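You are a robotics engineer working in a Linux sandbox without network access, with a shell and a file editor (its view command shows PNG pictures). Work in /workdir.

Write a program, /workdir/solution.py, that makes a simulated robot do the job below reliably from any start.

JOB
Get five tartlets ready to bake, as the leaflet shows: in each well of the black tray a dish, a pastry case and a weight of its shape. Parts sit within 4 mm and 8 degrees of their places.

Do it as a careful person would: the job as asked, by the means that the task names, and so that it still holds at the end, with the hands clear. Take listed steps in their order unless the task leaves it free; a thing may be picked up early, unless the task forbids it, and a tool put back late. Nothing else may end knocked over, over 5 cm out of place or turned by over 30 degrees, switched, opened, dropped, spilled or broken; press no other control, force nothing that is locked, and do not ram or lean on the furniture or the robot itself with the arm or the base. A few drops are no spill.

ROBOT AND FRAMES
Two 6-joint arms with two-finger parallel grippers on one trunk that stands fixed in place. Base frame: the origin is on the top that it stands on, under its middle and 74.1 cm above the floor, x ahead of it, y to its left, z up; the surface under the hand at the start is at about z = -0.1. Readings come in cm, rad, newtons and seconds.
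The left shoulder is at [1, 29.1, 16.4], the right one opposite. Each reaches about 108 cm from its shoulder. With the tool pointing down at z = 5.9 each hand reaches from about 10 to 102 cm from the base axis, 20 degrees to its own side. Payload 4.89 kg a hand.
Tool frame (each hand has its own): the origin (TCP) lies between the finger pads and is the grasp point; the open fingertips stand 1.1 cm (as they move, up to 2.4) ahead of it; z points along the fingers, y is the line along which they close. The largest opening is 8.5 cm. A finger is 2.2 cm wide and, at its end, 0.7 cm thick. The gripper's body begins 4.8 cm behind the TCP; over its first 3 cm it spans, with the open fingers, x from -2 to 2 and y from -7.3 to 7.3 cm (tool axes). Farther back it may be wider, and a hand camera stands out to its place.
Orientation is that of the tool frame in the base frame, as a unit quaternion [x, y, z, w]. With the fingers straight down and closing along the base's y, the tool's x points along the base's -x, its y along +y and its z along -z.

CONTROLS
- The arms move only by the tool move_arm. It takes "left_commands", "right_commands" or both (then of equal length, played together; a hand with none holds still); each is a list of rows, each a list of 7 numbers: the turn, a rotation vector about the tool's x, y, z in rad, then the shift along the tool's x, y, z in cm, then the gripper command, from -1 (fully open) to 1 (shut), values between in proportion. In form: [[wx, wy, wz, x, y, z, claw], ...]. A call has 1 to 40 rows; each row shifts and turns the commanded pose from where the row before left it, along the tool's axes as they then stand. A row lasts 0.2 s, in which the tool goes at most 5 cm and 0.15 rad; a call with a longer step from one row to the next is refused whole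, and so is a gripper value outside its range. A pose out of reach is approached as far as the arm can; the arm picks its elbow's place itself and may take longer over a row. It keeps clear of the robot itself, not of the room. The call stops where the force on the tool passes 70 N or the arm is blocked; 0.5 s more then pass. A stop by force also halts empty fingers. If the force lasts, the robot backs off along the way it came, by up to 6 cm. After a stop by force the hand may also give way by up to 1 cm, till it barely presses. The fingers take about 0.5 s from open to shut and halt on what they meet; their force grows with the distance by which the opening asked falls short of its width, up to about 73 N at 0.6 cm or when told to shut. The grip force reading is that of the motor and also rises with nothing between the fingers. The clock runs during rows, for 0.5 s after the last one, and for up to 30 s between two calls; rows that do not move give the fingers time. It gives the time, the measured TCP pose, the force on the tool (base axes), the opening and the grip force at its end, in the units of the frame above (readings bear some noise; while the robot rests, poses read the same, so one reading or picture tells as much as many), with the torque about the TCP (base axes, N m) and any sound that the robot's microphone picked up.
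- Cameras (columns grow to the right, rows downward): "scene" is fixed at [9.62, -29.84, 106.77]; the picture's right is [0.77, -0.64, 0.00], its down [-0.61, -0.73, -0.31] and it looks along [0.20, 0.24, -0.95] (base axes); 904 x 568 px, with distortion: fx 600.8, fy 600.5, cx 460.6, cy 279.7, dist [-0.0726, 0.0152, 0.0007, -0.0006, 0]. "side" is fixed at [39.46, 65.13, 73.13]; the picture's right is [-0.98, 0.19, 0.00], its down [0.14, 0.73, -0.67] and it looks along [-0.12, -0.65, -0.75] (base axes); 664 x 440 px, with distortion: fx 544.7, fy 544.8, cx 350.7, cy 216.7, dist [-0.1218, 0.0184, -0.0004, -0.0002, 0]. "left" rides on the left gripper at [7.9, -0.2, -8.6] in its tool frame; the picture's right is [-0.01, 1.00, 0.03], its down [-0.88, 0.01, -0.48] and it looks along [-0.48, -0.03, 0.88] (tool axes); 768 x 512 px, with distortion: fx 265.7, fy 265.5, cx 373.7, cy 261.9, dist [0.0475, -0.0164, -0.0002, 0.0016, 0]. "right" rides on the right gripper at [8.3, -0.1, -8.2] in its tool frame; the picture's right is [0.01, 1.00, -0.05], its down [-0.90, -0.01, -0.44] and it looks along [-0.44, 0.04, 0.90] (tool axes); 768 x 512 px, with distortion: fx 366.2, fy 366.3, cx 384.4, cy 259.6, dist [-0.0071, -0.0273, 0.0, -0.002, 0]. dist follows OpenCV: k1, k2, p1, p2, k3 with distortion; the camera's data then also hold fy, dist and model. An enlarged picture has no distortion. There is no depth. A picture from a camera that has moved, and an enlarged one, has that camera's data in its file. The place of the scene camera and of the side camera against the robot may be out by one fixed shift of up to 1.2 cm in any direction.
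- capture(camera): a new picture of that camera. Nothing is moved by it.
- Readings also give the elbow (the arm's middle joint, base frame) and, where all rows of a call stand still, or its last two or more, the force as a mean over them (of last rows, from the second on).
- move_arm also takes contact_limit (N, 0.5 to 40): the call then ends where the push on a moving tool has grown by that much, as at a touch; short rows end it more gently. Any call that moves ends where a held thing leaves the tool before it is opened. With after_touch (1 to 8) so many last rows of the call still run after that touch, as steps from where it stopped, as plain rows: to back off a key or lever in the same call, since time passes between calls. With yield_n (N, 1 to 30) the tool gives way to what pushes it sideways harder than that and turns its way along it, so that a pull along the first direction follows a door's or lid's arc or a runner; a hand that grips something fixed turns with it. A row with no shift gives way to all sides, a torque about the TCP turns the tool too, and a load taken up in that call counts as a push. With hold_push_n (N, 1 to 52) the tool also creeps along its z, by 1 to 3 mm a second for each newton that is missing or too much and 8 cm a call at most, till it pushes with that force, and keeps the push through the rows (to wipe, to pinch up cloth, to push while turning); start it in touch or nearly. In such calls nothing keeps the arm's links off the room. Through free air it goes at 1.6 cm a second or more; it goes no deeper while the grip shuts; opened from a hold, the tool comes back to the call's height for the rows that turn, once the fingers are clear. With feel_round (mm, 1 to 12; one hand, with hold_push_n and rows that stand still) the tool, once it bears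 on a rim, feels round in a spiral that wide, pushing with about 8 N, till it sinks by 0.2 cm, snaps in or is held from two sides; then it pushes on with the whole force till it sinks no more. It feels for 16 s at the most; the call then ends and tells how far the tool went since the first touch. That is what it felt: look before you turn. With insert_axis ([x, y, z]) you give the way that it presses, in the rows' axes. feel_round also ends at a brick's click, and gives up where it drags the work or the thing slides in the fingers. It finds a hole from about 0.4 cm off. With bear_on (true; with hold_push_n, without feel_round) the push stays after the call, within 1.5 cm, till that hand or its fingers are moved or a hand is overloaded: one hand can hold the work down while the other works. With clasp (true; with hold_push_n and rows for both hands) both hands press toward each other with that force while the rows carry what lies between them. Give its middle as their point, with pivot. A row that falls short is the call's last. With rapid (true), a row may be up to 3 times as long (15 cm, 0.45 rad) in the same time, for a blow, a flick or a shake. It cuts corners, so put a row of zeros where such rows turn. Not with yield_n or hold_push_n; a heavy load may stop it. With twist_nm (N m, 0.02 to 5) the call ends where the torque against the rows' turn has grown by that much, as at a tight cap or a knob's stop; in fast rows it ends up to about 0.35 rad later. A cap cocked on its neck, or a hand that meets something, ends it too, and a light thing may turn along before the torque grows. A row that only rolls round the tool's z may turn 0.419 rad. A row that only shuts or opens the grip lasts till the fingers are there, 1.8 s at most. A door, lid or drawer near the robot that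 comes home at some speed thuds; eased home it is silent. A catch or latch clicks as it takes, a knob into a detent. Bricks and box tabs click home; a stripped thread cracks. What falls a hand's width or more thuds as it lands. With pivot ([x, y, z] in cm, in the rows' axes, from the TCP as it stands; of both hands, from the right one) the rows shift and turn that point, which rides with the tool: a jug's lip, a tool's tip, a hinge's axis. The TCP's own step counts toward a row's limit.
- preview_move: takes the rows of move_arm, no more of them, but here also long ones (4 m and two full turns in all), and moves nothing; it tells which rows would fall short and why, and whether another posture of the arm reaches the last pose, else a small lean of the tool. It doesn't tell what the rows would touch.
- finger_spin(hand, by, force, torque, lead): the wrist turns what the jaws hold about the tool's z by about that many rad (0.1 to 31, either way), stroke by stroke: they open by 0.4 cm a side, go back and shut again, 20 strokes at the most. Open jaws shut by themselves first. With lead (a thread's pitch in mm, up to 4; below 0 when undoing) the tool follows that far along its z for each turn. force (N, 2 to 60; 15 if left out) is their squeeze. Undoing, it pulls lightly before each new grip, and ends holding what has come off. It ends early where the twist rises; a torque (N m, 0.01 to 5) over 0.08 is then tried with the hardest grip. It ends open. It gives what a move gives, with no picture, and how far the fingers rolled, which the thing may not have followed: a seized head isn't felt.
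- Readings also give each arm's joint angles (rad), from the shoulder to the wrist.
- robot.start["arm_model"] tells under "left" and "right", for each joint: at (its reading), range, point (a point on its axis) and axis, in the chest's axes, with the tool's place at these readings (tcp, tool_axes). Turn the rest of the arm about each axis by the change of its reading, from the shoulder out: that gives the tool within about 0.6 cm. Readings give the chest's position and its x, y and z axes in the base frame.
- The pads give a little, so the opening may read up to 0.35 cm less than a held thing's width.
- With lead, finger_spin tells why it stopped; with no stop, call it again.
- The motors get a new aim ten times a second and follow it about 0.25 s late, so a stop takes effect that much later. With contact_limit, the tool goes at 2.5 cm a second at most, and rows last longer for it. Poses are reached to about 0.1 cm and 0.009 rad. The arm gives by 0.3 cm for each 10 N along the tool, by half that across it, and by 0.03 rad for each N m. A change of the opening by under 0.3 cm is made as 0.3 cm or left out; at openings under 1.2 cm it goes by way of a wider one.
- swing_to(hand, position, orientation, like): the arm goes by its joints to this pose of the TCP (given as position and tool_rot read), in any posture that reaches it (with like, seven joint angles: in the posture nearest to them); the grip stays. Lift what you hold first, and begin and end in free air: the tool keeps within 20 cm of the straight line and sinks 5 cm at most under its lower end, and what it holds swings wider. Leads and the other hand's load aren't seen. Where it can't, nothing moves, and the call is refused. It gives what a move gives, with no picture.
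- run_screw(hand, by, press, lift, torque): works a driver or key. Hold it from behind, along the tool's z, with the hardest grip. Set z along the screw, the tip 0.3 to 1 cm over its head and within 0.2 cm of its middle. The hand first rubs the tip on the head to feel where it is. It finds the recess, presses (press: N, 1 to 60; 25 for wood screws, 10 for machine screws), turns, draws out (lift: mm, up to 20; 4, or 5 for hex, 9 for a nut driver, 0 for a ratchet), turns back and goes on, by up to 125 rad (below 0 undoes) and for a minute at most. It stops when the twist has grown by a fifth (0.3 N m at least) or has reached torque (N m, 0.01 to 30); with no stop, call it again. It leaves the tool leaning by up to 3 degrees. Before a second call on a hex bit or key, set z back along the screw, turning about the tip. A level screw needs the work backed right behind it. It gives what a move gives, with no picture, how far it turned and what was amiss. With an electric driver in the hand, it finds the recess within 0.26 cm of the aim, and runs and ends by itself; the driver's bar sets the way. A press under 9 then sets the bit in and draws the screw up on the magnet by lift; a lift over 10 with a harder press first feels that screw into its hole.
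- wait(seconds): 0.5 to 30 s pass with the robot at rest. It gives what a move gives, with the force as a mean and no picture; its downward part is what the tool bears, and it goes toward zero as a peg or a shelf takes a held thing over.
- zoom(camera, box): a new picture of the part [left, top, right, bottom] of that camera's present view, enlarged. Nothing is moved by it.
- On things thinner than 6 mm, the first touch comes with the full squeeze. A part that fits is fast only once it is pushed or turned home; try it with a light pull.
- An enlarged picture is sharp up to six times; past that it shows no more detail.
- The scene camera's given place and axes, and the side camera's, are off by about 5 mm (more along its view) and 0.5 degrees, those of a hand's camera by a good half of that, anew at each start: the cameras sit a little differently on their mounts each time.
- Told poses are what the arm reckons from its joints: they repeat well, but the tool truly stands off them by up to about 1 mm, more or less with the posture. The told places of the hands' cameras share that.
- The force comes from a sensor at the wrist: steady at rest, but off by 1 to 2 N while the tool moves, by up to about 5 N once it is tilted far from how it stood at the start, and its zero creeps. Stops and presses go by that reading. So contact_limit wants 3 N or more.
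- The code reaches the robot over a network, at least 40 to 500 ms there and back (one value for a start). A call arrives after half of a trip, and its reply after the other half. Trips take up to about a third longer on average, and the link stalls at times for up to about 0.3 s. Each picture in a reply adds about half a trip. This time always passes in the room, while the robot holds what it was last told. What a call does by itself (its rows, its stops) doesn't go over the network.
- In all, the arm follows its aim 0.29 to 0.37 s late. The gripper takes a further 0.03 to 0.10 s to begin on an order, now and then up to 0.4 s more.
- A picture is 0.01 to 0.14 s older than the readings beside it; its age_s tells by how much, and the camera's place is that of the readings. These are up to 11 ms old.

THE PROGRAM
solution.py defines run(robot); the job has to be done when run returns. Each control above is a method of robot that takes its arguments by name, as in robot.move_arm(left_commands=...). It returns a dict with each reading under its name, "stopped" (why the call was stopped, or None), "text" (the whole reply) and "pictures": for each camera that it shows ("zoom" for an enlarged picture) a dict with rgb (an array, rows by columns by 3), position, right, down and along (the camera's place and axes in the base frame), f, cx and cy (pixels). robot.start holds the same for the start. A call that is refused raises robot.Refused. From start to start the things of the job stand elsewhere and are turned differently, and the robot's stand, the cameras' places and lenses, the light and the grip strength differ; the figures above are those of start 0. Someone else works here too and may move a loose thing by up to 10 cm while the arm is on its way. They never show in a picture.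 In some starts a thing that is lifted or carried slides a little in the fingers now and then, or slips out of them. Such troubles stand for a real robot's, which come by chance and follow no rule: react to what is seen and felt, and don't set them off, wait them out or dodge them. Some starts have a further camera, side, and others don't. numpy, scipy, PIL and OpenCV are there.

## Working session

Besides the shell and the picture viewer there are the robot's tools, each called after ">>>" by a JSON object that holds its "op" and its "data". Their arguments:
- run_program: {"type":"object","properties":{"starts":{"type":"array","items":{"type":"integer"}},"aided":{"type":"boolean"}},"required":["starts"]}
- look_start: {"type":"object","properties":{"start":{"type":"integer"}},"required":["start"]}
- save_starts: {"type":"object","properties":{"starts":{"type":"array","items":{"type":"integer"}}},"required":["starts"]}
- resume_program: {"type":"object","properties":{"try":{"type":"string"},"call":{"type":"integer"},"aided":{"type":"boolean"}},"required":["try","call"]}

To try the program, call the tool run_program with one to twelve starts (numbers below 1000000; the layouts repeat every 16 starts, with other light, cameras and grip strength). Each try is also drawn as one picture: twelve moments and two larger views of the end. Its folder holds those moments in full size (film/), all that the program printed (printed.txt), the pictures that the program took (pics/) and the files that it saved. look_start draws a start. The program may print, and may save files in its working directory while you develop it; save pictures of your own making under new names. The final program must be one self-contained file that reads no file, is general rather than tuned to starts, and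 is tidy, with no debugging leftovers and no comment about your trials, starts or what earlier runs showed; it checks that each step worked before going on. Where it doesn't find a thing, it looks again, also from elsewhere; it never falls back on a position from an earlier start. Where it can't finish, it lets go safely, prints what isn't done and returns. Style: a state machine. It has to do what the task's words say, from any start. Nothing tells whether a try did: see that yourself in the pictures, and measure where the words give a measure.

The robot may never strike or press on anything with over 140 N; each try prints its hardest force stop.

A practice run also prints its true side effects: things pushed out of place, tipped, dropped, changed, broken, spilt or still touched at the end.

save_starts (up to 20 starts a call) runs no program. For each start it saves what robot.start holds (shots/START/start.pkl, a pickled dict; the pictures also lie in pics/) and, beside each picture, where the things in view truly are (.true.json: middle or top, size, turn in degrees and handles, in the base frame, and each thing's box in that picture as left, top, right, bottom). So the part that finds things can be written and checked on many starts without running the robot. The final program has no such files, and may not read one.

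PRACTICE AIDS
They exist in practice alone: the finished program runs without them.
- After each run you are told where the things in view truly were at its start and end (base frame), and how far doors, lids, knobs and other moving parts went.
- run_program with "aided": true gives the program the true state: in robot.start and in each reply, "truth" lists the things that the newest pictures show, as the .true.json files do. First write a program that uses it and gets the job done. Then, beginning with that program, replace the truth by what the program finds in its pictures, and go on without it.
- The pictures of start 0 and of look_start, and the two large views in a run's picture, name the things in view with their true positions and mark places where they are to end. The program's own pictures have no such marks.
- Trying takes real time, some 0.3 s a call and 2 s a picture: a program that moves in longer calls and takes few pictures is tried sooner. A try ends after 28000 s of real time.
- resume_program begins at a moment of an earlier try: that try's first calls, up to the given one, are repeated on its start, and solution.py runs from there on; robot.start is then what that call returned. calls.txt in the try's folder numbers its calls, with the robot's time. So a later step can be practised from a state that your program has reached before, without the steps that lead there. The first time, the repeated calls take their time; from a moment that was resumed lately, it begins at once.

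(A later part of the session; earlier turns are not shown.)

```bash
cd /workdir && cat src/c_find.py src/d_arm.py
```

```text
# ---------------------------------------------------------------------------------------------
# Finding things
# ---------------------------------------------------------------------------------------------

LEAST_SCORE = 0.42
PASTRY_WARMTH = 0.22


def template(model, attitude):
    """The pose at which the model is sought in this attitude, and its edges then as seen from above."""
    if stands(attitude):
        edges = model.edges[(model.edges["trust"] == 1) | (model.layer == "tray")]
    else:
        edges = model.seen_from(35 * attitude[2, :3]).edges
        edges = edges[edges["trust"] == 1]
    pose = shifted(attitude, -transform(attitude, model.edges["centre"][:1])[0])
    normals = edges["normal"][::2] @ attitude[:3, :3].T
    return pose, transform(pose, edges["point"][::2])[:, :2], np.arctan2(normals[:, 1], normals[:, 0])


@lru_cache(maxsize=None)
def templates(model, fallen):
    if fallen:
        headings, spins = range(0, 360, 12), (0, 30, 60) if model.shape == "square" else (0,)
        tilts = (45, 68, 90, 112, 135) if model.layer == "weight" else (45, 68, 90, 112, 140, 175)
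    else:
        headings = {"round": [0], "square": range(0, 90, 10)}.get(model.shape, range(0, 360, 4))
        tilts = spins = (0,)
    turns = Rotation.from_euler("ZYZ", list(itertools.product(headings, tilts, spins)), degrees=True)
    return [template(model, attitude) for attitude in pose_of(turn=turns.as_rotvec())]


def propose(view, model, area, count, fallen):
    """Poses within the area at which the view, seen from above, has edges like the model's."""
    cell, ground = (0.3, -0.5) if model.layer == "tray" else (0.12, 0.3)
    margin = int(max(norm(points).max() for _, points, _ in templates(model, fallen)) / cell) + 2
    xs, ys = (np.arange(low - margin * cell, high + margin * cell, cell) for low, high in area.T)
    grid = np.stack(np.broadcast_arrays(xs[:, None], ys, ground + model.height + model.edges["centre"][0, 2]), -1)
    by_x, by_y = np.gradient(cv2.GaussianBlur(view.colours(grid), (0, 0), 0.8), axis=(0, 1))
    doubled = np.sum((by_x + 1j * by_y) ** 2, -1) * view.covers(grid)
    doubled /= np.abs(doubled) + 0.04 * np.sqrt(np.abs(doubled)) + 1e-9
    channels = [cv2.dilate(np.maximum(np.real(doubled * np.exp(-2j * np.pi * k / 12)), 0).astype(np.float32),
                           np.ones((3, 3))) ** 2 for k in range(12)]
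    rows, columns = len(xs) - 2 * margin, len(ys) - 2 * margin
    best, best_template = np.zeros((rows, columns), np.float32), np.zeros((rows, columns), int)
    for index, (_, points, angles) in enumerate(templates(model, fallen)):
        offsets, kinds = np.rint(points / cell).astype(int) + margin, np.rint(angles * 12 / np.pi).astype(int) % 12
        score = sum(channels[kind][i:i + rows, j:j + columns] for (i, j), kind in zip(offsets, kinds)) / len(points)
        best_template[score > best] = index
        best = np.maximum(best, score)
    peaks = np.argwhere((best == maximum_filter(best, int(3 / cell))) & (best > 0.12))
    poses = []
    for i, j in sorted(peaks, key=lambda peak: -best[tuple(peak)])[:count]:
        place = grid[i + margin, j + margin]
        toward_eye = np.cross(Z, view.eye - place) / norm(view.eye - place)
        poses.append(pose_of(place, fallen * toward_eye) @ templates(model, fallen)[best_template[i, j]][0])
    return poses


def warmth(sighting):
    """How much more red than blue the thing is within its main outline; about 0 for white and grey."""
    edges, view = sighting.model.edges[sighting.model.edges["trust"] == 1], sighting.view
    inside = np.concatenate([edges["centre"] + share * (edges["point"] - edges["centre"]) for share in (0.5, 0.75)])
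    points = transform(sighting.pose, inside)
    shown = view.shows(points)
    colours = view.colours(points[shown] if shown.any() else points)
    return np.percentile(colours[:, 0] - colours[:, 2], 65) - view.cast


def convincing(sighting, least_visible):
    """Whether enough of the outline is confirmed, and the colour fits. Only pastry is warm from above."""
    if sighting.visible < least_visible or sighting.score < LEAST_SCORE:
        return False
    if sighting.model.layer == "case":
        return warmth(sighting) > PASTRY_WARMTH
    return sighting.model.layer == "tray" or not stands(sighting.pose) or warmth(sighting) < PASTRY_WARMTH


def detect(view, model, area, fallen=False):
    """Sightings of all things of this model that the view shows within the area, upright or fallen."""
    if model.layer == "tray":
        count, limits = 2, spread(0.6, 1.0, 0.005, 0.05)
    else:
        count, limits = (12, spread(1.0, 1.0, 0.2, 0.2)) if fallen else (8, spread(0.6, 1.2, 0.2, 0.1))
    sightings = [match(view, model, pose, limits, 0.9) for pose in propose(view, model, area, count, fallen)]
    return [sighting for sighting in sightings if convincing(sighting, 0.7)]


@dataclass(eq=False)
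class Thing:
    """A part or the tray. It keeps its sightings since it last moved, and the grasps that failed on it."""
    model: Model
    pose: np.ndarray
    scale: float = 1.0
    sightings: list = field(default_factory=list)
    failed_grasps: list = field(default_factory=list)

    @property
    def evidence(self):
        return sum(sighting.score - 0.35 for sighting in self.sightings)

    @property
    def middle(self):
        return transform(self.pose, self.model.edges["centre"][:1])[0]

    def surroundings(self, margin):
        """The corners of a box round it."""
        half = np.max(self.model.half) + margin
        return self.pose[:3, 3] + list(itertools.product((-half, half), (-half, half), (-self.model.height, 0)))

    def gap_to(self, sighting):
        """How far from this thing the sighting seems to be."""
        seen = transform(sighting.pose, sighting.model.edges["centre"][:1])[0]
        return norm(sighting.view.slide(seen, self.middle[2]) - self.middle)

    def fused(self, sightings, pose):
        """The pose and size by these sightings. What is nearly level is taken as level."""
        size = (1.0, 0.015) if len(sightings) > 2 else (self.scale, 0.002)
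        pose, scale = fuse(sightings, pose, spread(1, 1, 0.2, 0.2), *size)
        if stands(pose) and tilt_of(pose) < 0.08:
            return fuse(sightings, levelled(pose), spread(1, 1, 5e-4, 0.2), *size)
        return pose, scale

    def settle(self):
        self.pose, self.scale = self.fused(self.sightings, self.pose)

    def refit(self):
        """Fits a part anew, from its pose and from other attitudes, and keeps what suits all views best."""
        def fit(pose):
            scale, sightings = self.scale, []
            for limits, reach in ((spread(0.5, 0.5, 0.04, 0.1), 0.8), (spread(0.1, 0.15, 0.015, 0.02), 0.3)):
                sightings = [match(view, self.model, pose, limits, reach, scale, int(60 * reach)) for view in views]
                sightings = [sighting for sighting in sightings if sighting.score > 0.25]
                if sightings:
                    pose, scale = self.fused(sightings, pose)
            return sightings, pose, scale

        views = [sighting.view for sighting in self.sightings[-6:]]
        from_middle, axis = pose_of(-self.model.edges["centre"][0]), self.pose[:3, 2]
        if stands(self.pose):
            tilts = [0 * Z] + [0.35 * (np.cos(angle) * X + np.sin(angle) * Y) for angle in np.arange(8) * np.pi / 4]
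            attitudes = pose_of(turn=tilts) @ pose_of(turn=yaw_of(self.pose) * Z)
        else:
            tilts = np.outer((-0.6, -0.3, 0, 0.3, 0.6), np.cross(Z, axis))
            spins = np.outer((-0.5, 0, 0.5) if self.model.shape == "square" else (0,), Z)
            attitudes = pose_of(turn=tilts)[:, None] @ pose_of(turn=turn_of(self.pose)) @ pose_of(turn=spins)
        fits = [fit(pose) for pose in (self.pose, *shifted(attitudes.reshape(-1, 4, 4), self.middle) @ from_middle)]
        self.sightings, self.pose, self.scale = max(fits, key=lambda found: sum(each.score for each in found[0]))

    def track(self, view):
        """Looks for the thing near its known pose, and refines that. Tells whether it is there."""
        is_tray = self.model.layer == "tray"
        limits = spread(0.4, 0.1, 0.002, 0.03) if is_tray else spread(0.4, 0.4, 0.12, 0.12)
        sighting = match(view, self.model, self.pose, limits, 0.9, self.scale)
        if not convincing(sighting, 0.2 if is_tray else 0.4):
            return False
        if self.gap_to(sighting) > 0.4 or norm(turn_of(between(self.pose, sighting.pose))) > limits[5]:
            self.pose, self.sightings = sighting.pose, []
        self.sightings = self.sightings[-4:] + [sighting]
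        if is_tray or (len(self.sightings) > 2 and sighting.score > 0.6):
            self.settle()
        else:
            self.refit()
        return True


def gather(sightings):
    """The things behind sightings from several views, the surest first. No two parts share a place."""
    things = []
    for sighting in sorted(sightings, key=lambda sighting: -sighting.score - 0.12 * stands(sighting.pose)):
        same = [thing for thing in things if thing.model is sighting.model and thing.gap_to(sighting) < 2.0]
        if not same:
            things.append(Thing(sighting.model, sighting.pose, sightings=[sighting]))
        elif all(other.view is not sighting.view for other in same[0].sightings):
            if sighting.model.layer != "tray" or abs(yaw_of(between(same[0].pose, sighting.pose))) < 0.1:
                same[0].sightings.insert(0, sighting)
    kept = []
    for thing in sorted(things, key=lambda thing: -thing.evidence):
        rivals = [other for other in kept if (other.model.layer == "tray") == (thing.model.layer == "tray")]
        if all(other.gap_to(thing.sightings[-1]) > 2.0 for other in rivals):
            kept.append(thing)
    return kept


# ---------------------------------------------------------------------------------------------
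# The arms
# ---------------------------------------------------------------------------------------------

SHOULDER_OFFSET, UPPER_ARM, FOREARM, FOREARM_OFFSET = 13.8, 42.5, 39.2, 0.7
WRIST_OFFSET, WRIST_LINK, TOOL_LENGTH = 13.4, 10.0, 24.2
FULL_OPENING, PAD_HALF_WIDTH = 8.5, 1.1
MAST = (13 * Z, np.array([-20.0, 0, 80]), 5.5)
TRUNK = ((-Z, 8 * Z, 5.5), (12 * Z - 8 * X, 12 * Z + 4.5 * X, 3.5), MAST)
MAX_ROWS, MAX_TURN = 40, 0.14

# The light side faces of the open finger pads, in a frame at the hand camera's place.
PAD_FRAME = np.array([[0, 0, 1, 8.0], [1, 0, 0, 0], [0, 1, 0, -8.5], [0, 0, 0, 1]])
PADS = Model("pads", "open", 0.0,
             np.concatenate([outline((y, 7.585, -6.9), (0.255, 1.715), 0.02, 60, +1) for y in (-4.69, 4.69)]), [])


def fingertip(opening):
    """How far the fingertips stand ahead of the TCP at this opening."""
    return np.interp(opening, [1.2, 3.0, 4.3, 5.5, 7.0, 8.5], [2.41, 2.32, 2.18, 1.97, 1.61, 1.05])


def hand_balls(opening):
    """The hand's shape as balls (x, y, z, radius) in the tool frame."""
    tip, side = fingertip(opening), opening / 2
    finger = [(x, side + 0.35, tip - back, 0.4) for x in (-0.75, 0, 0.75) for back in (0.35, 1.0)]
    finger += [(x, side + 0.75, tip - back, 0.8) for x in (-0.4, 0.4) for back in (1.8, 3.0)]
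    finger += [(0, side + 1.3, tip - 4.4, 1.4), (0, 0.6 * side + 3.0, -6.2, 2.0)]
    body = [(0, 0, -9, 4.2), (0, 0, -13, 4.2), (0, 0, -18, 4.5), (0, 0, -24, 5.0), (8.5, 0, -9.5, 3.0)]
    return np.r_[finger, np.multiply(finger, (1, -1, 1, 1)), body]


def line(a, b, count=8):
    """Poses on the straight way from a to b, both included."""
    share = np.linspace(0, 1, count)[:, None]
    change = between(a, b)
    return a @ pose_of(share * change[:3, 3], share * turn_of(change))


def arch(a, b, bend, long_way, count=28):
    """Poses on a bent way from one tool pose to another; the tool turns the short or the long way round."""
    share = np.linspace(0, 1, count)[:, None]
    tilts = [np.cross(pose[:3, 2], Z) / np.sinc(tilt_of(pose) / np.pi) for pose in (a, b)]
    first, last = (yaw_of(pose_of(turn=-tilt) @ pose @ pose_of(turn=np.pi * Y)) for tilt, pose in zip(tilts, (a, b)))
    turn = wrap(last - first)
    turn -= long_way * np.copysign(2 * np.pi, turn)
    positions = a[:3, 3] + share * (b - a)[:3, 3] + np.sin(np.pi * share) ** 0.7 * bend
    return (pose_of(positions, tilts[0] + share * (tilts[1] - tilts[0]))
            @ tool_pose((0, 0, 0), first + share[:, 0] * turn))


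def resample(path, step, turn, ease=False):
    """Poses along a path, no more than a step and a turn apart; ease starts and ends it gently."""
    moves = between(path[:-1], path[1:])
    shifts, turns = moves[:, :3, 3], turn_of(moves)
    effort = np.r_[0, np.cumsum(np.maximum(norm(shifts) / step, norm(turns) / turn) + 1e-9)]
    pace = np.ones(int(np.ceil(effort[-1])))
    if ease:
        pace = np.convolve(pace, np.ones(3))
    place = np.interp(np.r_[0, np.cumsum(pace)] / pace.sum() * effort[-1], effort, np.arange(len(path)))
    index = np.minimum(place.astype(int), len(moves) - 1)
    share = (place - index)[:, None]
    return path[index] @ pose_of(share * shifts[index], share * turns[index])


class Camera:
    """Takes enlarged pictures of a region in space."""

    def __init__(self, robot, name):
        picture = robot.start["pictures"][name]
        self.robot, self.name, self.first_pose = robot, name, camera_pose(picture)
        self.focal, self.centre = picture["f"], np.array([picture["cx"], picture["cy"]])
        self.size = np.array(picture["rgb"].shape[1::-1])

    def enlarge(self, pose, points):
        """A picture of these points, from the camera standing at the given pose."""
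        local = transform(np.linalg.inv(pose), points)
        pixels = np.clip(local[:, :2] / np.maximum(local[:, 2:], 1) * self.focal + self.centre, 0, self.size)
        half = self.size / 2 * np.clip(np.max(np.ptp(pixels, axis=0) / self.size), 0.25, 1)
        middle = np.clip((pixels.min(0) + pixels.max(0)) / 2, half, self.size - half)
        box = [int(round(value)) for value in np.r_[middle - half, middle + half]]
        return self.robot.zoom(camera=self.name, box=box)["pictures"]["zoom"]


class Arm:
    """One arm with its gripper and camera. load is a ball round what it holds, in the tool frame."""

    def __init__(self, robot, name):
        model = robot.start["arm_model"][name]
        self.robot, self.name, self.reply = robot, name, robot.start
        self.hub = np.add(model["point"][0], robot.start["chest position"])
        self.inward = -np.sign(self.hub[1])
        self.ranges = np.delete(model["range"], 2, 0)
        self.opening = FULL_OPENING
        self.camera = Camera(robot, name)
        self.mount = between(self.pose, self.camera.first_pose)
        self.correction, self.cast, self.camera_measures = np.eye(4), 0.0, []
        self.ready_pose = tool_pose((36, -22 * self.inward, 30), 0.3 * self.inward)
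        self.rest_pose = tool_pose((0, -23 * self.inward, 58), 1.1 * self.inward)
        self.other, self.load = None, NO_BALLS

    @property
    def pose(self):
        return pose_of(self.reply[f"{self.name}_position"],
                       Rotation.from_quat(self.reply[f"{self.name}_tool_rot"]).as_rotvec())

    @property
    def width(self):
        return self.reply[f"{self.name}_width"]

    @property
    def grip_force(self):
        return self.reply[f"{self.name}_gripper_force"]

    @property
    def grip_region(self):
        return self.pose[:3, 3] + 4.5 * np.r_[np.eye(3), -np.eye(3)]

    def posture(self, poses):
        """For each tool pose: the joint angles, the shoulder's axis, and the upper arm and forearm."""
        tool_x, tool_z = poses[:, :3, 0], poses[:, :3, 2]
        wrist = poses[:, :3, 3] - TOOL_LENGTH * tool_z - self.hub
        heading = (np.arctan2(wrist[:, 1], wrist[:, 0])
                   - self.inward * np.arcsin(np.minimum(WRIST_OFFSET / norm(wrist[:, :2]), 1)))
        ahead = np.c_[np.cos(heading), np.sin(heading), 0 * heading]
        axis = self.inward * np.cross(Z, ahead)
        link = self.inward * np.cross(tool_z, axis)
        link /= norm(link)[:, None]
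        out, up = np.sum((wrist - WRIST_LINK * link) * ahead, 1), (wrist - WRIST_LINK * link)[:, 2]
        elbow = np.arccos(np.clip((out ** 2 + up ** 2 - UPPER_ARM ** 2 - FOREARM ** 2)
                                  / (2 * UPPER_ARM * FOREARM), -1, 1))
        shoulder = np.arctan2(out, up) - np.arctan2(FOREARM * np.sin(elbow), UPPER_ARM + FOREARM * np.cos(elbow))
        pitch = np.arctan2(link[:, 2], np.sum(link * ahead, 1)) + shoulder + elbow
        swing = np.arccos(np.clip(-np.sum(axis * tool_z, 1), -1, 1))
        roll = np.arctan2(np.sum(np.cross(tool_x, link) * tool_z, 1), -np.sum(link * tool_x, 1))
        joints = np.c_[self.inward * heading, shoulder, elbow, pitch, swing, self.inward * roll]
        upper, fore = (length * (np.sin(angle)[:, None] * ahead + np.cos(angle)[:, None] * Z)
                       for length, angle in ((UPPER_ARM, shoulder), (FOREARM, shoulder + elbow)))
        return joints, axis[:, None], upper[:, None], fore[:, None]

    def keep_out(self, axis, upper):
        """The capsules round this arm's foot, shoulder and upper arm that no hand may enter."""
        shoulder = self.hub + SHOULDER_OFFSET * axis
        return [(self.hub - 17.4 * Z, self.hub - 12 * Z, 10.5), (self.hub - 6.6 * Z, self.hub + Z, 8.5),
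                (self.hub + 3 * axis, self.hub + 14.6 * axis, 8.2), (shoulder, shoulder + upper, 9.5)]

    def slack(self, poses, opening):
        """About how many cm each tool pose lies within the arm's reach, with the other arm at rest."""
        joints, axis, upper, fore = self.posture(poses)
        to_ends = np.minimum(joints - self.ranges[:, 0], self.ranges[:, 1] - joints).min(1)
        to_singular = np.minimum(joints[:, 2], np.pi / 2 - np.abs(joints[:, 4] - np.pi / 2)) - 0.4
        tip, knuckle = opening / 2 + 0.2, opening / 4 + 3.0
        balls = np.array([(0, tip, 0.4, 0.7), (0, -tip, 0.4, 0.7), (0, knuckle, -5.2, 1.8),
                          (0, -knuckle, -5.2, 1.8), (0, 0, -10.6, 4.9), (0, 0, -17, 3.7),
                          (0, 0, -TOOL_LENGTH, 3.9), (7.9, 0, -10.5, 1.2)])
        hand = transform(poses, balls[:, :3])
        elbow = self.hub + upper + FOREARM_OFFSET * axis
        points = np.concatenate([hand, elbow + fore, elbow + fore + (WRIST_OFFSET - FOREARM_OFFSET) * axis], 1)
        radii = np.r_[balls[:, 3], 6.0, 4.3]
        resting = self.other.rest_pose[:3, 3]
        capsules = (self.keep_out(axis, upper) + [(resting + 4 * Z, resting + 25 * Z, 11.0), *TRUNK]
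                    + self.other.keep_out(*self.other.posture(self.other.rest_pose[None])[1:3]))
        slacks = [(segment_distance(points, a, b) - radius - radii).min(1) for a, b, radius in capsules]
        slacks += [segment_distance(hand[:, -1:], elbow, elbow + fore)[:, 0] - 9.0,
                   segment_distance(self.hub + upper + SHOULDER_OFFSET * axis, *MAST[:2])[:, 0] - MAST[2] - 6.0,
                   20 * (to_ends - 0.05), 20 * to_singular, points[:, -2:, 2].min(1) - 14.0]
        return np.min(slacks, 0)

    def commands(self, poses):
        moves = between(poses[:-1], poses[1:])
        claw = np.full(len(moves), np.clip(1 - 2 * self.opening / FULL_OPENING, -1, 1))
        return {f"{self.name}_commands": np.c_[turn_of(moves), moves[:, :3, 3], claw].tolist()}

    def can_reach(self, poses):
        """Asks the robot whether it reaches these poses in turn; the first is the present pose."""
        return "fall short" not in self.robot.preview_move(**self.commands(poses[:MAX_ROWS + 1]))["text"]

    def follow(self, path, step=4.5, **options):
        """Moves along a path that begins at the present pose. Tells whether the tool got to its end."""
        poses = resample(path, step, MAX_TURN, ease=step > 1)
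        for first in range(0, len(poses) - 1, MAX_ROWS):
            piece = poses[first:first + MAX_ROWS + 1]
            self.reply = self.robot.move_arm(**self.commands(piece), **options)
            error = between(piece[-1], self.pose)
            if self.reply["stopped"] or norm(error[:3, 3]) > 0.35 or norm(turn_of(error)) > 0.04:
                return False
        return True

    def go(self, pose, step=4.5, **options):
        return self.follow(line(self.pose, pose), step, **options)

    def set_opening(self, opening):
        opening = min(opening, FULL_OPENING)
        if abs(opening - self.opening) > 0.29:
            self.opening = opening
            self.reply = self.robot.move_arm(**self.commands(np.array([self.pose, self.pose])))

    def look(self, points):
        """A view of these points by the hand's camera."""
        picture = self.camera.enlarge(self.pose @ self.mount, points)
        told = camera_pose(picture)
        balls = np.r_[hand_balls(self.width)[:-1], self.load]
        balls[:, :3] = transform(told @ np.linalg.inv(self.mount), balls[:, :3])
        return View(picture, told @ self.correction, balls, self.cast)

    def tool_in(self, view):
        """The tool's pose when the hand's camera took this view."""
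        return view.pose @ np.linalg.inv(self.mount @ self.correction)

    def measure_camera(self):
        """Corrects the camera's told pose, and finds its colour cast, by how it sees the open fingers."""
        corners = np.array([[PAD_HALF_WIDTH, y, z] for y in (-5.8, 5.8) for z in (-3.2, 2.5)])
        view = self.look(transform(self.pose, corners))
        view.blockers = NO_BALLS
        pads = self.tool_in(view) @ PAD_FRAME
        sighting = match(view, PADS, pads, spread(0.35, 0.35, 0.004, 0.004), 1.2, guesses=300)
        if sighting.score > 0.6:
            found = self.correction @ between(view.pose, pads @ between(sighting.pose, view.pose))
            self.camera_measures.append(np.r_[found[:3, 3], turn_of(found), view.cast + warmth(sighting)])
            typical = np.median(self.camera_measures, 0)
            self.correction, self.cast = pose_of(typical[:3], typical[3:6]), typical[6]
```

```bash
cd /workdir && cat src/e_plan.py
```

```text
# ---------------------------------------------------------------------------------------------
# What is on the table, and how the hands get at it
# ---------------------------------------------------------------------------------------------

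GRIP_DEPTH = {"dish": 1.15, "case": 0.95, "weight": 1.5}        # of the fingertips under a part's top
LEANS = (0.0, 0.2, 0.4, 0.55, 0.7, 0.85, -0.2, -0.4)
WIDE_GAP, NARROW_GAP = 1.7, 0.9                                 # by which the fingers open past a part
SEAT_OFFSET, SEAT_ANGLE, SEAT_SCORE = 0.33, np.radians(6), 0.5   # for a part to count as seated
PLAY_IN_SEAT = spread(0.2, 0.08, 0.03, 0.08)


class Bench:
    """The tray, the loose parts, for each well the parts that are seated in it, and flat spots left vacant."""

    def __init__(self):
        self.tray, self.loose, self.stacks = None, [], [[] for _ in WELLS]
        self.tray_known, self.far_edge, self.vacant = False, -np.inf, []

    @property
    def seated(self):
        return [part for stack in self.stacks for part in stack]

    @property
    def layer(self):
        """The lowest layer that some well still lacks, or None."""
        return (*LAYERS, None)[min(map(len, self.stacks))]

    def lacking(self, model):
        """How many parts of this model are not accounted for."""
        return (sum(shape == model.shape for shape, _, _ in WELLS)
                - sum(part.model is model for part in self.loose + self.seated))

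    @property
    def missing(self):
        """How many things are not accounted for."""
        return sum(map(self.lacking, MODELS.values())) + (not self.tray_known)

    def is_new(self, thing, closely):
        """Whether the thing is none of the known parts. Seen closely, it may lie on a seated one of its kind."""
        near = [part for part in self.loose + self.seated if part.gap_to(thing.sightings[-1]) < 2]
        twins = [part for part in near if part.model is thing.model]
        if any(part in self.loose for part in near) or (twins and not closely):
            return False
        if twins:
            thing.refit()
        return all(norm(part.middle - thing.middle) > 0.5 for part in twins)

    def take_stock(self, sightings, least_evidence, partly=False):
        """Takes the missing things from the sightings; unless partly, only once they all seem to be there."""
        things = [thing for thing in gather(sightings) if thing.evidence > least_evidence]
        trays = [thing for thing in things if thing.model.layer == "tray" and not self.tray_known][:1]
        parts = []
        for model in filter(self.lacking, MODELS.values()):
            parts += [thing for thing in things if thing.model is model and self.is_new(thing, partly)
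                      ][:self.lacking(model)]
        if partly or len(trays + parts) == self.missing:
            for tray in trays:
                self.replace_tray(tray)
            for part in parts:
                part.refit()
                if part.evidence > 0.7 * least_evidence:
                    self.loose.append(part)
                    self.far_edge = max(self.far_edge, part.middle[0] + part.model.half)

    def sits_in(self, well, part, view):
        """Whether the view shows the part in its place in this well."""
        seat = self.seat(well, part.model.layer)
        sighting = match(view, part.model, seat, PLAY_IN_SEAT, 0.6, part.scale)
        return (convincing(sighting, 0.5) and sighting.score > SEAT_SCORE and apart(seat, sighting.pose) < SEAT_OFFSET
                and norm(turn_of(between(seat, sighting.pose))) < SEAT_ANGLE)

    def take_as_seated(self, part, view):
        """Counts a loose part as seated, if the view shows it so. Tells whether it does."""
        for well in self.wells_for(part.model):
            seat = self.seat(well, part.model.layer)
            if apart(seat, part.pose) < 2 and self.sits_in(well, part, view):
                part.pose, part.sightings, part.failed_grasps = seat, [], []
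                self.loose.remove(part)
                self.stacks[well].append(part)
                return True
        return False

    def on_tray(self, part):
        return np.all(np.abs(between(self.tray.pose, part.pose)[:2, 3]) < TRAY_HALF)

    def wells_for(self, model):
        return [well for well, stack in enumerate(self.stacks)
                if WELLS[well][0] == model.shape and len(stack) == LAYERS.index(model.layer)]

    def seat(self, well, layer):
        return self.tray.pose @ pose_of((*np.multiply(WELLS[well][1:], self.tray.scale), SEAT_HEIGHT[layer]))

    def tray_as_filled(self):
        return tray_model([well for well, stack in enumerate(self.stacks) if stack])

    def carry_along(self, former_pose):
        """Moves the seated parts as the tray has moved from its former pose."""
        for part in self.seated:
            part.pose = self.tray.pose @ between(former_pose, part.pose)

    def track_tray(self, view):
        former_pose, self.tray.model = self.tray.pose, self.tray_as_filled()
        self.tray_known = self.tray.track(view)
        self.carry_along(former_pose)
        return self.tray_known

    def replace_tray(self, tray):
        tray.settle()
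        former, self.tray, self.tray_known = self.tray, tray, True
        if self.seated:
            if abs(yaw_of(between(former.pose, tray.pose))) > np.pi / 2:
                tray.pose, tray.sightings = tray.pose @ pose_of(turn=np.pi * Z), []
            self.carry_along(former.pose)

    def clearance(self, poses, balls, ignore=()):
        """For each pose: how far balls that ride with it stay from the parts and from unknown ground.

        Unknown ground, where the leaflet stands, begins past the farthest part and falls back with height.
        """
        points = transform(poses, balls[:, :3])
        gaps = self.far_edge + 2.5 + 0.35 * points[..., 2] - points[..., 0]
        low = points[..., 2] - balls[:, 3] < 10
        near, nearest = points[low], gaps[low]
        for part in self.loose + self.seated:
            if part not in ignore and norm(near - part.middle).min(initial=99) < 12:
                local = transform(np.linalg.inv(part.pose), near) / part.scale
                nearest = np.minimum(nearest, part.model.distance(local))
        gaps[low] = nearest
        return (gaps - balls[:, 3]).min(-1)

    def headroom(self, poses, balls):
        """For each pose: how far the balls stay over the tray's top, which no board exceeds."""
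        return (transform(poses, balls[:, :3])[..., 2] - balls[:, 3]).min(-1) - self.tray.pose[2, 3]


def spins_of(shape):
    """The turns about its axis after which this shape is the same."""
    return pose_of(turn=np.outer(np.radians(range(0, 360, 15 if shape == "round" else 90)), Z))


@dataclass(eq=False)
class Holds:
    """Ways to hold a part, as tool poses in its frame once that is turned by one of the spins."""
    poses: np.ndarray
    costs: np.ndarray
    spins: np.ndarray
    width: float
    direct: bool = False        # whether the part can go into a well as it is then held


def top_holds(model):
    """Holds by the top of a part that stands."""
    slides = (0.0, -0.8, 0.8, 1.4) if model.shape == "square" and model.layer != "weight" else (0.0,)
    holds, costs = [], []
    for lean, slide, share in itertools.product(LEANS, slides, (1.0, 0.8, 0.64, 0.48)):
        contact = -0.45 * np.clip(lean / 0.5, -1, 1)
        corner_dip = (PAD_HALF_WIDTH - abs(contact)) * abs(np.sin(lean))
        overlap = (share * GRIP_DEPTH[model.layer] - corner_dip) / np.cos(lean)
        if overlap > 0.42:
            holds.append(tool_pose((slide, 0, 0), 0.0, lean)
                         @ pose_of((-contact, 0, overlap - fingertip(model.grip_width))))
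            costs.append(max(1.2 * lean, -3 * lean) + slide ** 2 + 2 * (1 - share) + 4 * max(0.6 - overlap, 0))
    return Holds(np.array(holds), np.array(costs), spins_of(model.shape), model.grip_width, direct=True)


def any_holds(model):
    """Holds by the rim or the knob from any direction, for a part that has fallen over."""
    lean, contact, overlap = np.array(list(itertools.product(np.arange(-3, 3.2, 0.2), (0, -0.7, 0.7), (0.7, 0.4)))).T
    holds = (tool_pose(-0.7 * Z, 0 * lean, lean)
             @ pose_of(np.c_[contact, 0 * lean, overlap - fingertip(model.grip_width)]))
    balls = hand_balls(model.grip_width + NARROW_GAP)
    free = np.all(model.distance(transform(holds, balls[:, :3])) > balls[:, 3] + 0.15, 1)
    costs = 2.5 * np.abs(lean) + 0.5 * np.abs(contact) - 2 * overlap
    return Holds(holds[free], costs[free], spins_of("round" if model.layer == "weight" else model.shape),
                 model.grip_width)


def plate_holds(model):
    """Holds by the two faces of a weight's plate, for one that lies with its knob out of reach."""
    _, _, bottom, top, _ = model.solids[0]
    hold = pose_of((0.9 + fingertip(0), 0, (top + bottom) / 2), np.pi / 2 * X) @ tool_pose((0, 0, 0), 0.0, np.pi / 2)
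    return Holds(hold[None], np.array([6.0]), spins_of("round"), top - bottom)


def holds_for(part, direct):
    if direct:
        return [top_holds(part.model)] if stands(part.pose) else []
    return [any_holds(part.model)] + ([plate_holds(part.model)] if part.model.layer == "weight" else [])


def way_in(pose, axis):
    """The tool's poses over a part, just short of it and at it; axis is the way out."""
    near = shifted(pose, 2.6 * axis)
    return np.array([near @ pose_of(-4.5 * Z), near, pose])


def way_out(poses, part):
    """The direction in which a part is lifted: if it stands, between its axis and that of the hand."""
    if not stands(part.pose):
        return Z
    return 0.5 * part.pose[:3, 2] - 0.5 * poses[..., :3, 2] / np.abs(poses[..., :3, 2] @ part.pose[:3, 2:3])


def pose_costs(bench, arm, poses, axis, width, gap, ignore, floor=0.0):
    """What it costs to shut or open the hand at each pose: infinite where it can't get there.

    floor is how far over the tray's top the hand has to stay.
    """
    ways = way_in(poses, axis).reshape(3, -1, 4, 4)
    balls = np.r_[hand_balls(width), hand_balls(width + gap)]
    slack = np.min([arm.slack(stage, width + gap) for stage in ways], 0)
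    clearance, headroom = bench.clearance(ways[1:], balls, ignore).min(0), bench.headroom(ways[2], balls)
    roll = arm.posture(ways[2])[0][:, 5]
    costs = (0.15 * np.maximum(3 - slack, 0) ** 2 + 3 * np.maximum(1.2 - slack, 0) + 0.06 * roll ** 2
             + 2 * np.maximum(1 - clearance, 0) ** 2 + np.minimum(headroom, 0) ** 2 + 0.5 * tilt_of(ways[2]))
    possible = (slack > -0.8) & (clearance > 0.1) & (headroom > floor)
    return np.where(possible, costs, np.inf).reshape(poses.shape[:-2])


def placings(bench, arm, part, holds, floor=0.0):
    """The wells that are free for a part, and the costs of setting it down, by well, spin and hold."""
    model, spins, wells, costs = part.model, spins_of(part.model.shape), [], []
    for well in bench.wells_for(model):
        seat, ignore = bench.seat(well, model.layer), [part, *bench.stacks[well]]
        if bench.clearance(line(shifted(seat, 4 * Z), seat, 16), model.hull, ignore).min() > 0.1:
            wells.append(well)
            costs.append(pose_costs(bench, arm, seat @ spins[:, None] @ holds, Z, model.grip_width * part.scale,
                                    NARROW_GAP, ignore, floor))
    return wells, np.reshape(costs, (len(wells), len(spins), len(holds)))


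def parkings(bench, grasp, in_hand):
    """Tool poses that set a held part on a vacant spot, as upright as can be; the best first."""
    part = grasp.part
    tools = tool_pose((0, 0, 0), *np.mgrid[0:2 * np.pi:np.pi / 12, -1.2:1.25:0.1].reshape(2, -1))
    held = tools @ in_hand
    foot = held[:, :3, 3] - part.model.height * held[:, :3, 2]
    foot[:, 2] = transform(held, part.model.hull[:, :3])[..., 2].min(1) - 0.1
    options = []
    for spot in bench.vacant:
        if bench.clearance(pose_of(spot), np.array([[0, 0, 1, part.model.half]]), [part]) > 1:
            poses = shifted(tools, spot - foot)
            costs = pose_costs(bench, grasp.arm, poses, Z, grasp.width, NARROW_GAP, [part]) - 8 * held[:, 2, 2]
            options += [(costs[i], poses[i]) for i in np.argsort(costs)[:2] if np.isfinite(costs[i])]
    return [pose for _, pose in sorted(options, key=lambda option: option[0])[:8]]


@dataclass(eq=False)
class Grasp:
    """A way to pick a part up. hold is the tool's pose in the part's frame, once that is turned by spin."""
    cost: float
    arm: Arm
    part: Thing
    spin: np.ndarray
    hold: np.ndarray
    width: float
    opening: float
    direct: bool

    @property
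    def way(self):
        pose = self.part.pose @ self.spin @ self.hold
        return way_in(pose, way_out(pose, self.part))


def best_grasp(bench, arm, part, holds):
    """The best of these holds by which the arm can pick the part up and, if direct, set it into a free well."""
    poses, costs, width = part.pose @ holds.spins[:, None] @ holds.poses, holds.costs, holds.width * part.scale
    if holds.direct:
        costs = costs + placings(bench, arm, part, holds.poses)[1].min((0, 1), initial=np.inf)
    floor = 0.0 if holds.direct else np.clip(bench.headroom(part.pose, part.model.hull) + 0.15, -0.95, 0.1)
    for failed in (pose for by, pose in part.failed_grasps if by is arm):
        alike = np.exp(-4 * np.sum((poses - failed)[..., :3, :3] ** 2, (-1, -2)))
        costs = costs + alike + 3 * alike ** 8 * np.exp(-12 * apart(poses, failed) ** 2)
    gaps = (WIDE_GAP, NARROW_GAP)
    totals = np.array([pose_costs(bench, arm, poses, way_out(poses, part), width, gap, [part], floor)
                       + costs + 0.75 * (WIDE_GAP - gap) for gap in gaps])
    gap, spin, hold = np.unravel_index(totals.argmin(), totals.shape)
    return Grasp(totals.min(), arm, part, holds.spins[spin], holds.poses[hold], width, width + gaps[gap], holds.direct)


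def route(bench, arm, way, ignore):
    """A clear path from the tool's pose to the start of a way that the arm can then follow, or None."""
    balls = np.r_[hand_balls(arm.opening), arm.load]
    rated = []
    for ahead, aside, up, long_way in itertools.product((0, 5, 12, 20), (0, -7, 7), (0, 2.5, 6, 12), (False, True)):
        path = arch(arm.pose, way[0], np.array([ahead, aside, up]), long_way)
        margins = [arm.slack(path, arm.opening)]
        if bench.tray:
            margins += [bench.clearance(path, balls, ignore), bench.headroom(path, balls)]
        shortfall = sum(max(min(margin[0], margin[-1], 1.5) - margin.min(), 0) for margin in margins)
        if shortfall < 1.3:
            rated.append((30 * shortfall + ahead + abs(aside) + up + 20 * long_way, path))
    legs = [line(a, b, 5)[1:] for a, b in zip(way, way[1:])]
    for _, path in sorted(rated, key=lambda entry: entry[0])[:4]:
        if arm.can_reach(np.concatenate([resample(path, 8.0, 0.4), *legs])):
            return path
    return None
```

```bash
cd /workdir && cat src/f_job.py
```

```text
# ---------------------------------------------------------------------------------------------
# The job
# ---------------------------------------------------------------------------------------------

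# Rounds of places from which a hand looks down, as (ahead, outward); the second is for what the first misses.
SURVEY_ROUNDS = (((37, 44), (36, 25), (39, 6)), ((30, 10), (45, 16), (31, 33), (45, 38), (40, 54)))
SURVEY_HEIGHT, CAMERA_DOWN = 27.0, 0.45
SURE, LIKELY = 0.5, 0.25                            # evidence for a thing
WORK_AREA = np.array([[-2.0, -64.0], [60.0, 64.0]])
INSPECTION_PLACES = ((9, 0, 17), (13, 4, 20))       # from the tray's middle

# The fingers shut in steps, each by so much past the part's width, till they press with the force wanted.
# Pastry would keep a dent, so they stop at its wall and take one least step from there.
SQUEEZES = {"dish": (0.4, 0.72), "case": (0.05, 0.36), "weight": (0.4, 0.72)}
GRIP_FORCE = {"dish": 8.0, "case": 0.0, "weight": 8.0}
HOLDING_FORCE, TOUCH_FORCE, CREEP = 0.6, 4.0, 0.25
PLAY_IN_HAND = np.array([0.15, 0.06, 0.25, 0.02, 0.08, 0.06])    # as for spread(); the fingers close along y
MAX_SETBACKS = 25


class State(Enum):
    PREPARE = auto()
    SURVEY = auto()
    CHOOSE = auto()
    APPROACH = auto()
    GRASP = auto()
    CARRY = auto()
    PLACE = auto()
    CHECK = auto()
    SET_ASIDE = auto()
    INSPECT = auto()
    FINISH = auto()
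    DONE = auto()


class Job:
    """The state machine. Each state is a method of the same name, which returns the next state."""

    def __init__(self, robot):
        self.robot, self.bench = robot, Bench()
        self.arm, other = Arm(robot, "left"), Arm(robot, "right")
        self.arm.other, other.other = other, self.arm
        self.plan = None            # the grasp in hand
        self.in_hand = None         # the pose of the held part in the tool frame
        self.well = self.spin = None
        self.second_try = False     # at seating the held part
        self.begun, self.setbacks = {LAYERS[0]}, 0
        self.slips = 0              # since the last part was seated; each makes the next grip a little firmer

    def run(self):
        state = State.PREPARE
        while state is not State.DONE:
            try:
                state = getattr(self, state.name.lower())()
            except self.robot.Refused as refusal:
                print(f"The robot refused a call: {refusal}")
                state = State.DONE if state is State.FINISH else State.FINISH
        self.report()

    # The states

    def prepare(self):
        """Raises both hands, measures their cameras on the way, and puts one arm to rest."""
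        for arm in (self.arm, self.arm.other):
            arm.measure_camera()
            raised = shifted(arm.pose, max(36 - arm.pose[2, 3], 1) * Z)
            if not arm.follow(np.r_[line(arm.pose, raised), line(raised, arm.ready_pose)]):
                return self.setback(f"the {arm.name} hand didn't get ready", State.PREPARE)
            arm.measure_camera()
        self.arm.other.go(self.arm.other.rest_pose)
        return State.SURVEY

    def survey(self):
        """Looks down from one place after another, till the tray and all parts are accounted for."""
        bench, sightings = self.bench, []
        for places, least_evidence in zip(SURVEY_ROUNDS, (SURE, LIKELY)):
            for arm in (self.arm, self.arm.other) if self.in_hand is None else (self.arm,):
                for ahead, outward in places:
                    pose = tool_pose((ahead, -outward * arm.inward, SURVEY_HEIGHT), 0.0, CAMERA_DOWN)
                    if bench.missing and self.work_with(arm) and self.travel(pose[None]):
                        sightings += self.look_down()
                        bench.take_stock(sightings, SURE)
            bench.take_stock(sightings, least_evidence, partly=True)
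            if not bench.missing:
                return State.CHOOSE
        return self.setback("some things are nowhere to be seen", State.CHOOSE, weight=5)

    def choose(self):
        """Picks the next part of the present layer, and the arm and the grasp for it."""
        bench = self.bench
        if not bench.tray_known:
            return State.SURVEY
        if self.in_hand is not None:
            return State.CARRY
        if bench.layer not in self.begun:
            return State.INSPECT
        if bench.layer is None:
            return State.FINISH
        grasp = self.next_grasp()
        if grasp is None:
            bench.loose = []
            return self.setback(f"no {bench.layer} is known that can be reached", State.SURVEY, weight=5)
        self.plan = grasp
        if self.work_with(grasp.arm):
            self.arm.set_opening(grasp.opening)
            if self.travel(grasp.way):
                return State.APPROACH
        grasp.part.failed_grasps.append((grasp.arm, grasp.way[-1]))
        return self.setback(f"the {grasp.part.model.name} needs another grasp", State.CHOOSE, weight=0.3)

    def approach(self):
        """Closes in on the part in two stages, and looks at it before each further move."""
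        part = self.plan.part
        for stage in (0, 1):
            if stage and not self.arm.go(self.plan.way[stage], 1.5):
                return self.miss("the way to it is blocked")
            planned, view = part.pose, self.arm.look(part.surroundings(2.0))
            if self.bench.take_as_seated(part, view):
                return self.back_off(State.CHOOSE)
            if not part.track(view):
                return self.lose(part, "it isn't where it was")
            if apart(planned, part.pose) > 0.6 or norm(turn_of(between(planned, part.pose))) > 0.12:
                return self.setback(f"the {part.model.name} stands otherwise than thought", self.back_off(State.CHOOSE))
        return State.GRASP

    def grasp(self):
        """Creeps down round the part, shuts the fingers on it and lifts it."""
        arm, part, way = self.arm, self.plan.part, self.plan.way
        if not arm.follow(np.array([arm.pose, *way[1:]]), CREEP, contact_limit=TOUCH_FORCE):
            return self.miss("the fingers didn't get round it")
        for squeeze in SQUEEZES[part.model.layer]:
            arm.set_opening(self.plan.width - squeeze - 0.03 * min(self.slips, 2))
            if squeeze > 0.3 and arm.grip_force >= GRIP_FORCE[part.model.layer]:
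                break
        if arm.grip_force < GRIP_FORCE[part.model.layer] or arm.width > self.plan.width + 0.4:
            arm.set_opening(self.plan.opening)
            return self.miss("the fingers didn't get hold of it")
        self.hold(np.linalg.inv(self.plan.hold))
        if not arm.follow(way[::-1], 1.2):
            arm.go(way[0], 1.2)
        if stands(part.pose) and tilt_of(part.pose) < 0.02 and not self.bench.on_tray(part):
            self.bench.vacant.append(part.pose[:3, 3] - part.model.height * Z)
        self.second_try = False
        return State.CARRY if self.plan.direct else State.SET_ASIDE

    def carry(self):
        """Takes the part over a free well, and there sees how it sits in the hand and where the tray is."""
        arm, bench, part = self.arm, self.bench, self.plan.part
        if not self.still_holding():
            return self.lose(part, "it slipped out of the fingers")
        wells, costs = placings(bench, arm, part, np.linalg.inv(self.in_hand)[None], floor=-1.0)
        spins = spins_of(part.model.shape)
        turns = [norm(turn_of(between(arm.pose @ self.in_hand, bench.tray.pose @ spins)))]
        costs = costs[..., 0] + 0.1 * np.array(turns)
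        for choice in np.argsort(costs, None)[:6]:
            index, spin = np.unravel_index(choice, costs.shape)
            self.well, self.spin = wells[index], spins[spin]
            arrived = np.isfinite(costs[index, spin]) and self.travel(self.way_down())
            if not self.still_holding():
                return self.lose(part, "it slipped out of the fingers")
            if arrived:
                break
        else:
            return self.setback(f"no well can be reached with the {part.model.name}", State.SET_ASIDE, weight=3)
        view = arm.look(np.r_[bench.tray.surroundings(0), arm.grip_region])
        if not bench.track_tray(view):
            return self.setback("the tray isn't where it was", State.SURVEY)
        self.see_in_hand(view)
        return State.PLACE

    def place(self):
        """Lowers the part into its seat, lets go and draws back."""
        arm, part, way = self.arm, self.plan.part, self.way_down()
        if arm.follow(np.array([arm.pose, *way[:2]]), 1.5):
            arm.go(way[2], CREEP, contact_limit=TOUCH_FORCE)
        if self.still_holding() and arm.pose[2, 3] > way[2][2, 3] + 0.4:
            state, self.second_try = State.SET_ASIDE if self.second_try else State.CARRY, True
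            return self.setback(f"the {part.model.name} didn't go in", self.back_off(state))
        self.let_go()
        return self.back_off(State.CHECK)

    def check(self):
        """Sees whether the part sits in its place. If it doesn't, it stays loose and is picked up again."""
        part = self.plan.part
        view = self.arm.look(part.surroundings(2.0))
        if self.bench.take_as_seated(part, view):
            self.slips = 0
            return State.CHOOSE
        return self.lose(part, "it doesn't sit right")

    def set_aside(self):
        """Stands a part that can't go into a well as it is held on a vacant spot, to pick it up afresh."""
        if not self.still_holding():
            return self.lose(self.plan.part, "it slipped out of the fingers")
        self.put_down()
        return self.lose(self.plan.part, "it was set down")

    def inspect(self):
        """After each layer, looks down at the tray. A part that has left its place counts as loose again."""
        bench, arm, doubtful = self.bench, self.arm, range(len(WELLS))
        arm.set_opening(FULL_OPENING)
        for offset in INSPECTION_PLACES:
            self.travel(tool_pose(bench.tray.pose[:3, 3] + offset, 0.0, CAMERA_DOWN)[None])
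            view = arm.look(bench.tray.surroundings(1))
            if not bench.track_tray(view):
                return self.setback("the tray isn't where it was", State.SURVEY)
            doubtful = [well for well in doubtful if not bench.sits_in(well, bench.stacks[well][-1], view)]
            if not doubtful:
                break
        self.begun.add(bench.layer)
        bench.loose += [bench.stacks[well].pop() for well in doubtful]
        return self.setback("a part seems to have left its place", State.CHOOSE) if doubtful else State.CHOOSE

    def finish(self):
        """Puts down a part that is still held, and takes the hand clear."""
        if self.in_hand is not None:
            self.put_down()
        self.back_off(None)
        self.travel(self.arm.ready_pose[None])
        return State.DONE

    # What the states share

    def travel(self, way):
        """Takes the working hand to the start of a way. Tells whether it got there."""
        path = route(self.bench, self.arm, way, [] if self.in_hand is None else [self.plan.part])
        return path is not None and self.arm.follow(path, 4.5 if self.in_hand is None else 3.5)

    def work_with(self, arm):
        """Puts the other arm to rest, if it is out, and brings this one out."""
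        if arm is self.arm:
            return True
        if not (self.travel(self.arm.ready_pose[None]) and self.arm.go(self.arm.rest_pose)):
            return False
        self.arm = arm
        return arm.go(arm.ready_pose)

    def next_grasp(self):
        """A grasp that takes a part of the present layer into a well, or else one that sets it aside."""
        parts = sorted((part for part in self.bench.loose if part.model.layer == self.bench.layer),
                       key=lambda part: (len(part.failed_grasps) // 4, self.arm.inward * part.middle[1]))
        for direct, part in itertools.product((True, False), parts):
            grasps = [best_grasp(self.bench, arm, part, holds)
                      for holds in holds_for(part, direct) for arm in (self.arm, self.arm.other)]
            if any(np.isfinite(grasp.cost) for grasp in grasps):
                return min(grasps, key=lambda grasp: grasp.cost + 0.4 * (grasp.arm is not self.arm))
        return None

    def look_down(self):
        """Sightings of what is missing. Parts that the first search has missed or lost may have fallen over."""
        arm, bench = self.arm, self.bench
        if self.in_hand is None:
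            arm.set_opening(FULL_OPENING)
            if len(arm.camera_measures) < 3:
                arm.measure_camera()
        below = (arm.pose @ arm.mount)[:3, 3] * (1, 1, 0)
        view = arm.look(below + list(itertools.product((-29, 19), (-20, 20), (0,))))
        area = np.clip(below[:2] + [[-31, -32], [24, 32]], *WORK_AREA)
        sightings = [] if bench.tray_known else detect(view, bench.tray_as_filled(), area)
        for model in filter(bench.lacking, MODELS.values()):
            sightings += detect(view, model, area) + (detect(view, model, area, fallen=True) if bench.tray else [])
        return sightings

    def hold(self, in_hand):
        model = self.plan.part.model
        self.in_hand = in_hand
        self.arm.load = np.c_[transform(in_hand, np.array([[0, 0, 1.2 - model.height]])), 1.15 * model.half]

    def see_in_hand(self, view):
        """Finds how the part now sits between the fingers, which squash a case. Tells whether it is there."""
        arm, part = self.arm, self.plan.part
        squash = (part.scale - arm.width / part.model.grip_width) * (part.model.layer == "case")
        held = match(view, part.model, arm.tool_in(view) @ self.in_hand, PLAY_IN_HAND, 0.9,
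                     part.scale + squash * (0.3 * X - Y))
        if held.score > LEAST_SCORE:
            self.hold(between(arm.tool_in(view), held.pose))
        return held.score > LEAST_SCORE

    def still_holding(self):
        """By the grip force, or by a look where that is too faint to tell."""
        return self.arm.grip_force > HOLDING_FORCE or self.see_in_hand(self.arm.look(self.arm.grip_region))

    def let_go(self):
        part = self.plan.part
        part.pose, part.sightings = self.arm.pose @ self.in_hand, []
        self.in_hand, self.arm.load = None, NO_BALLS
        self.arm.set_opening(self.plan.width + NARROW_GAP)

    def put_down(self):
        """Lowers the held part onto a vacant spot, else where it came from, else right here, and lets go."""
        arm = self.arm
        for way in [way_in(pose, Z) for pose in parkings(self.bench, self.plan, self.in_hand)] + [self.plan.way]:
            if self.travel(way):
                break
        else:
            way = np.array([arm.pose, shifted(arm.pose, -arm.pose[2, 3] * Z)])
        arm.follow(way, CREEP, contact_limit=TOUCH_FORCE)
        self.let_go()

    def way_down(self):
        """The tool's way to the seat. It ends a little above it, with the fingers clear of the rim below."""
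        model = self.plan.part.model
        pose = self.bench.seat(self.well, model.layer) @ self.spin @ np.linalg.inv(self.in_hand)
        rim = SEAT_HEIGHT["dish"] if model.layer == "case" else 0.0
        rise = max(rim - self.bench.headroom(pose, hand_balls(self.arm.opening)), 0) + 0.1
        return way_in(shifted(pose, rise * Z), Z)

    def back_off(self, state):
        """Draws the hand out from among the parts, and goes on to the given state."""
        if self.arm.pose[2, 3] < 9:
            self.arm.follow(way_in(self.arm.pose, Z)[::-1], 1.2)
        return state

    def miss(self, reason):
        part = self.plan.part
        part.failed_grasps.append((self.arm, self.plan.way[-1]))
        part.sightings = []
        self.arm.follow(np.array([self.arm.pose, *self.plan.way[1::-1]]), 1.2)
        return self.setback(f"the {part.model.name} wasn't picked up: {reason}", State.CHOOSE)

    def lose(self, part, reason):
        if self.in_hand is not None:
            self.slips += 1
            self.let_go()
        self.bench.loose.remove(part)
        return self.setback(f"the {part.model.name} has to be found again: {reason}", self.back_off(State.SURVEY))

    def setback(self, what, state, weight=1):
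        """Notes what went wrong, and goes on to the given state unless too much has."""
        print(f"Setback: {what}.")
        self.setbacks += weight
        return state if self.setbacks < MAX_SETBACKS else State.FINISH

    def report(self):
        lacks = [f"a {shape} well lacks its {', '.join(LAYERS[len(stack):])}"
                 for (shape, _, _), stack in zip(WELLS, self.bench.stacks) if len(stack) < len(LAYERS)]
        print(f"Not done: {'; '.join(lacks)}." if lacks else "All five tartlets are ready to bake.")


def run(robot):
    Job(robot).run()
```

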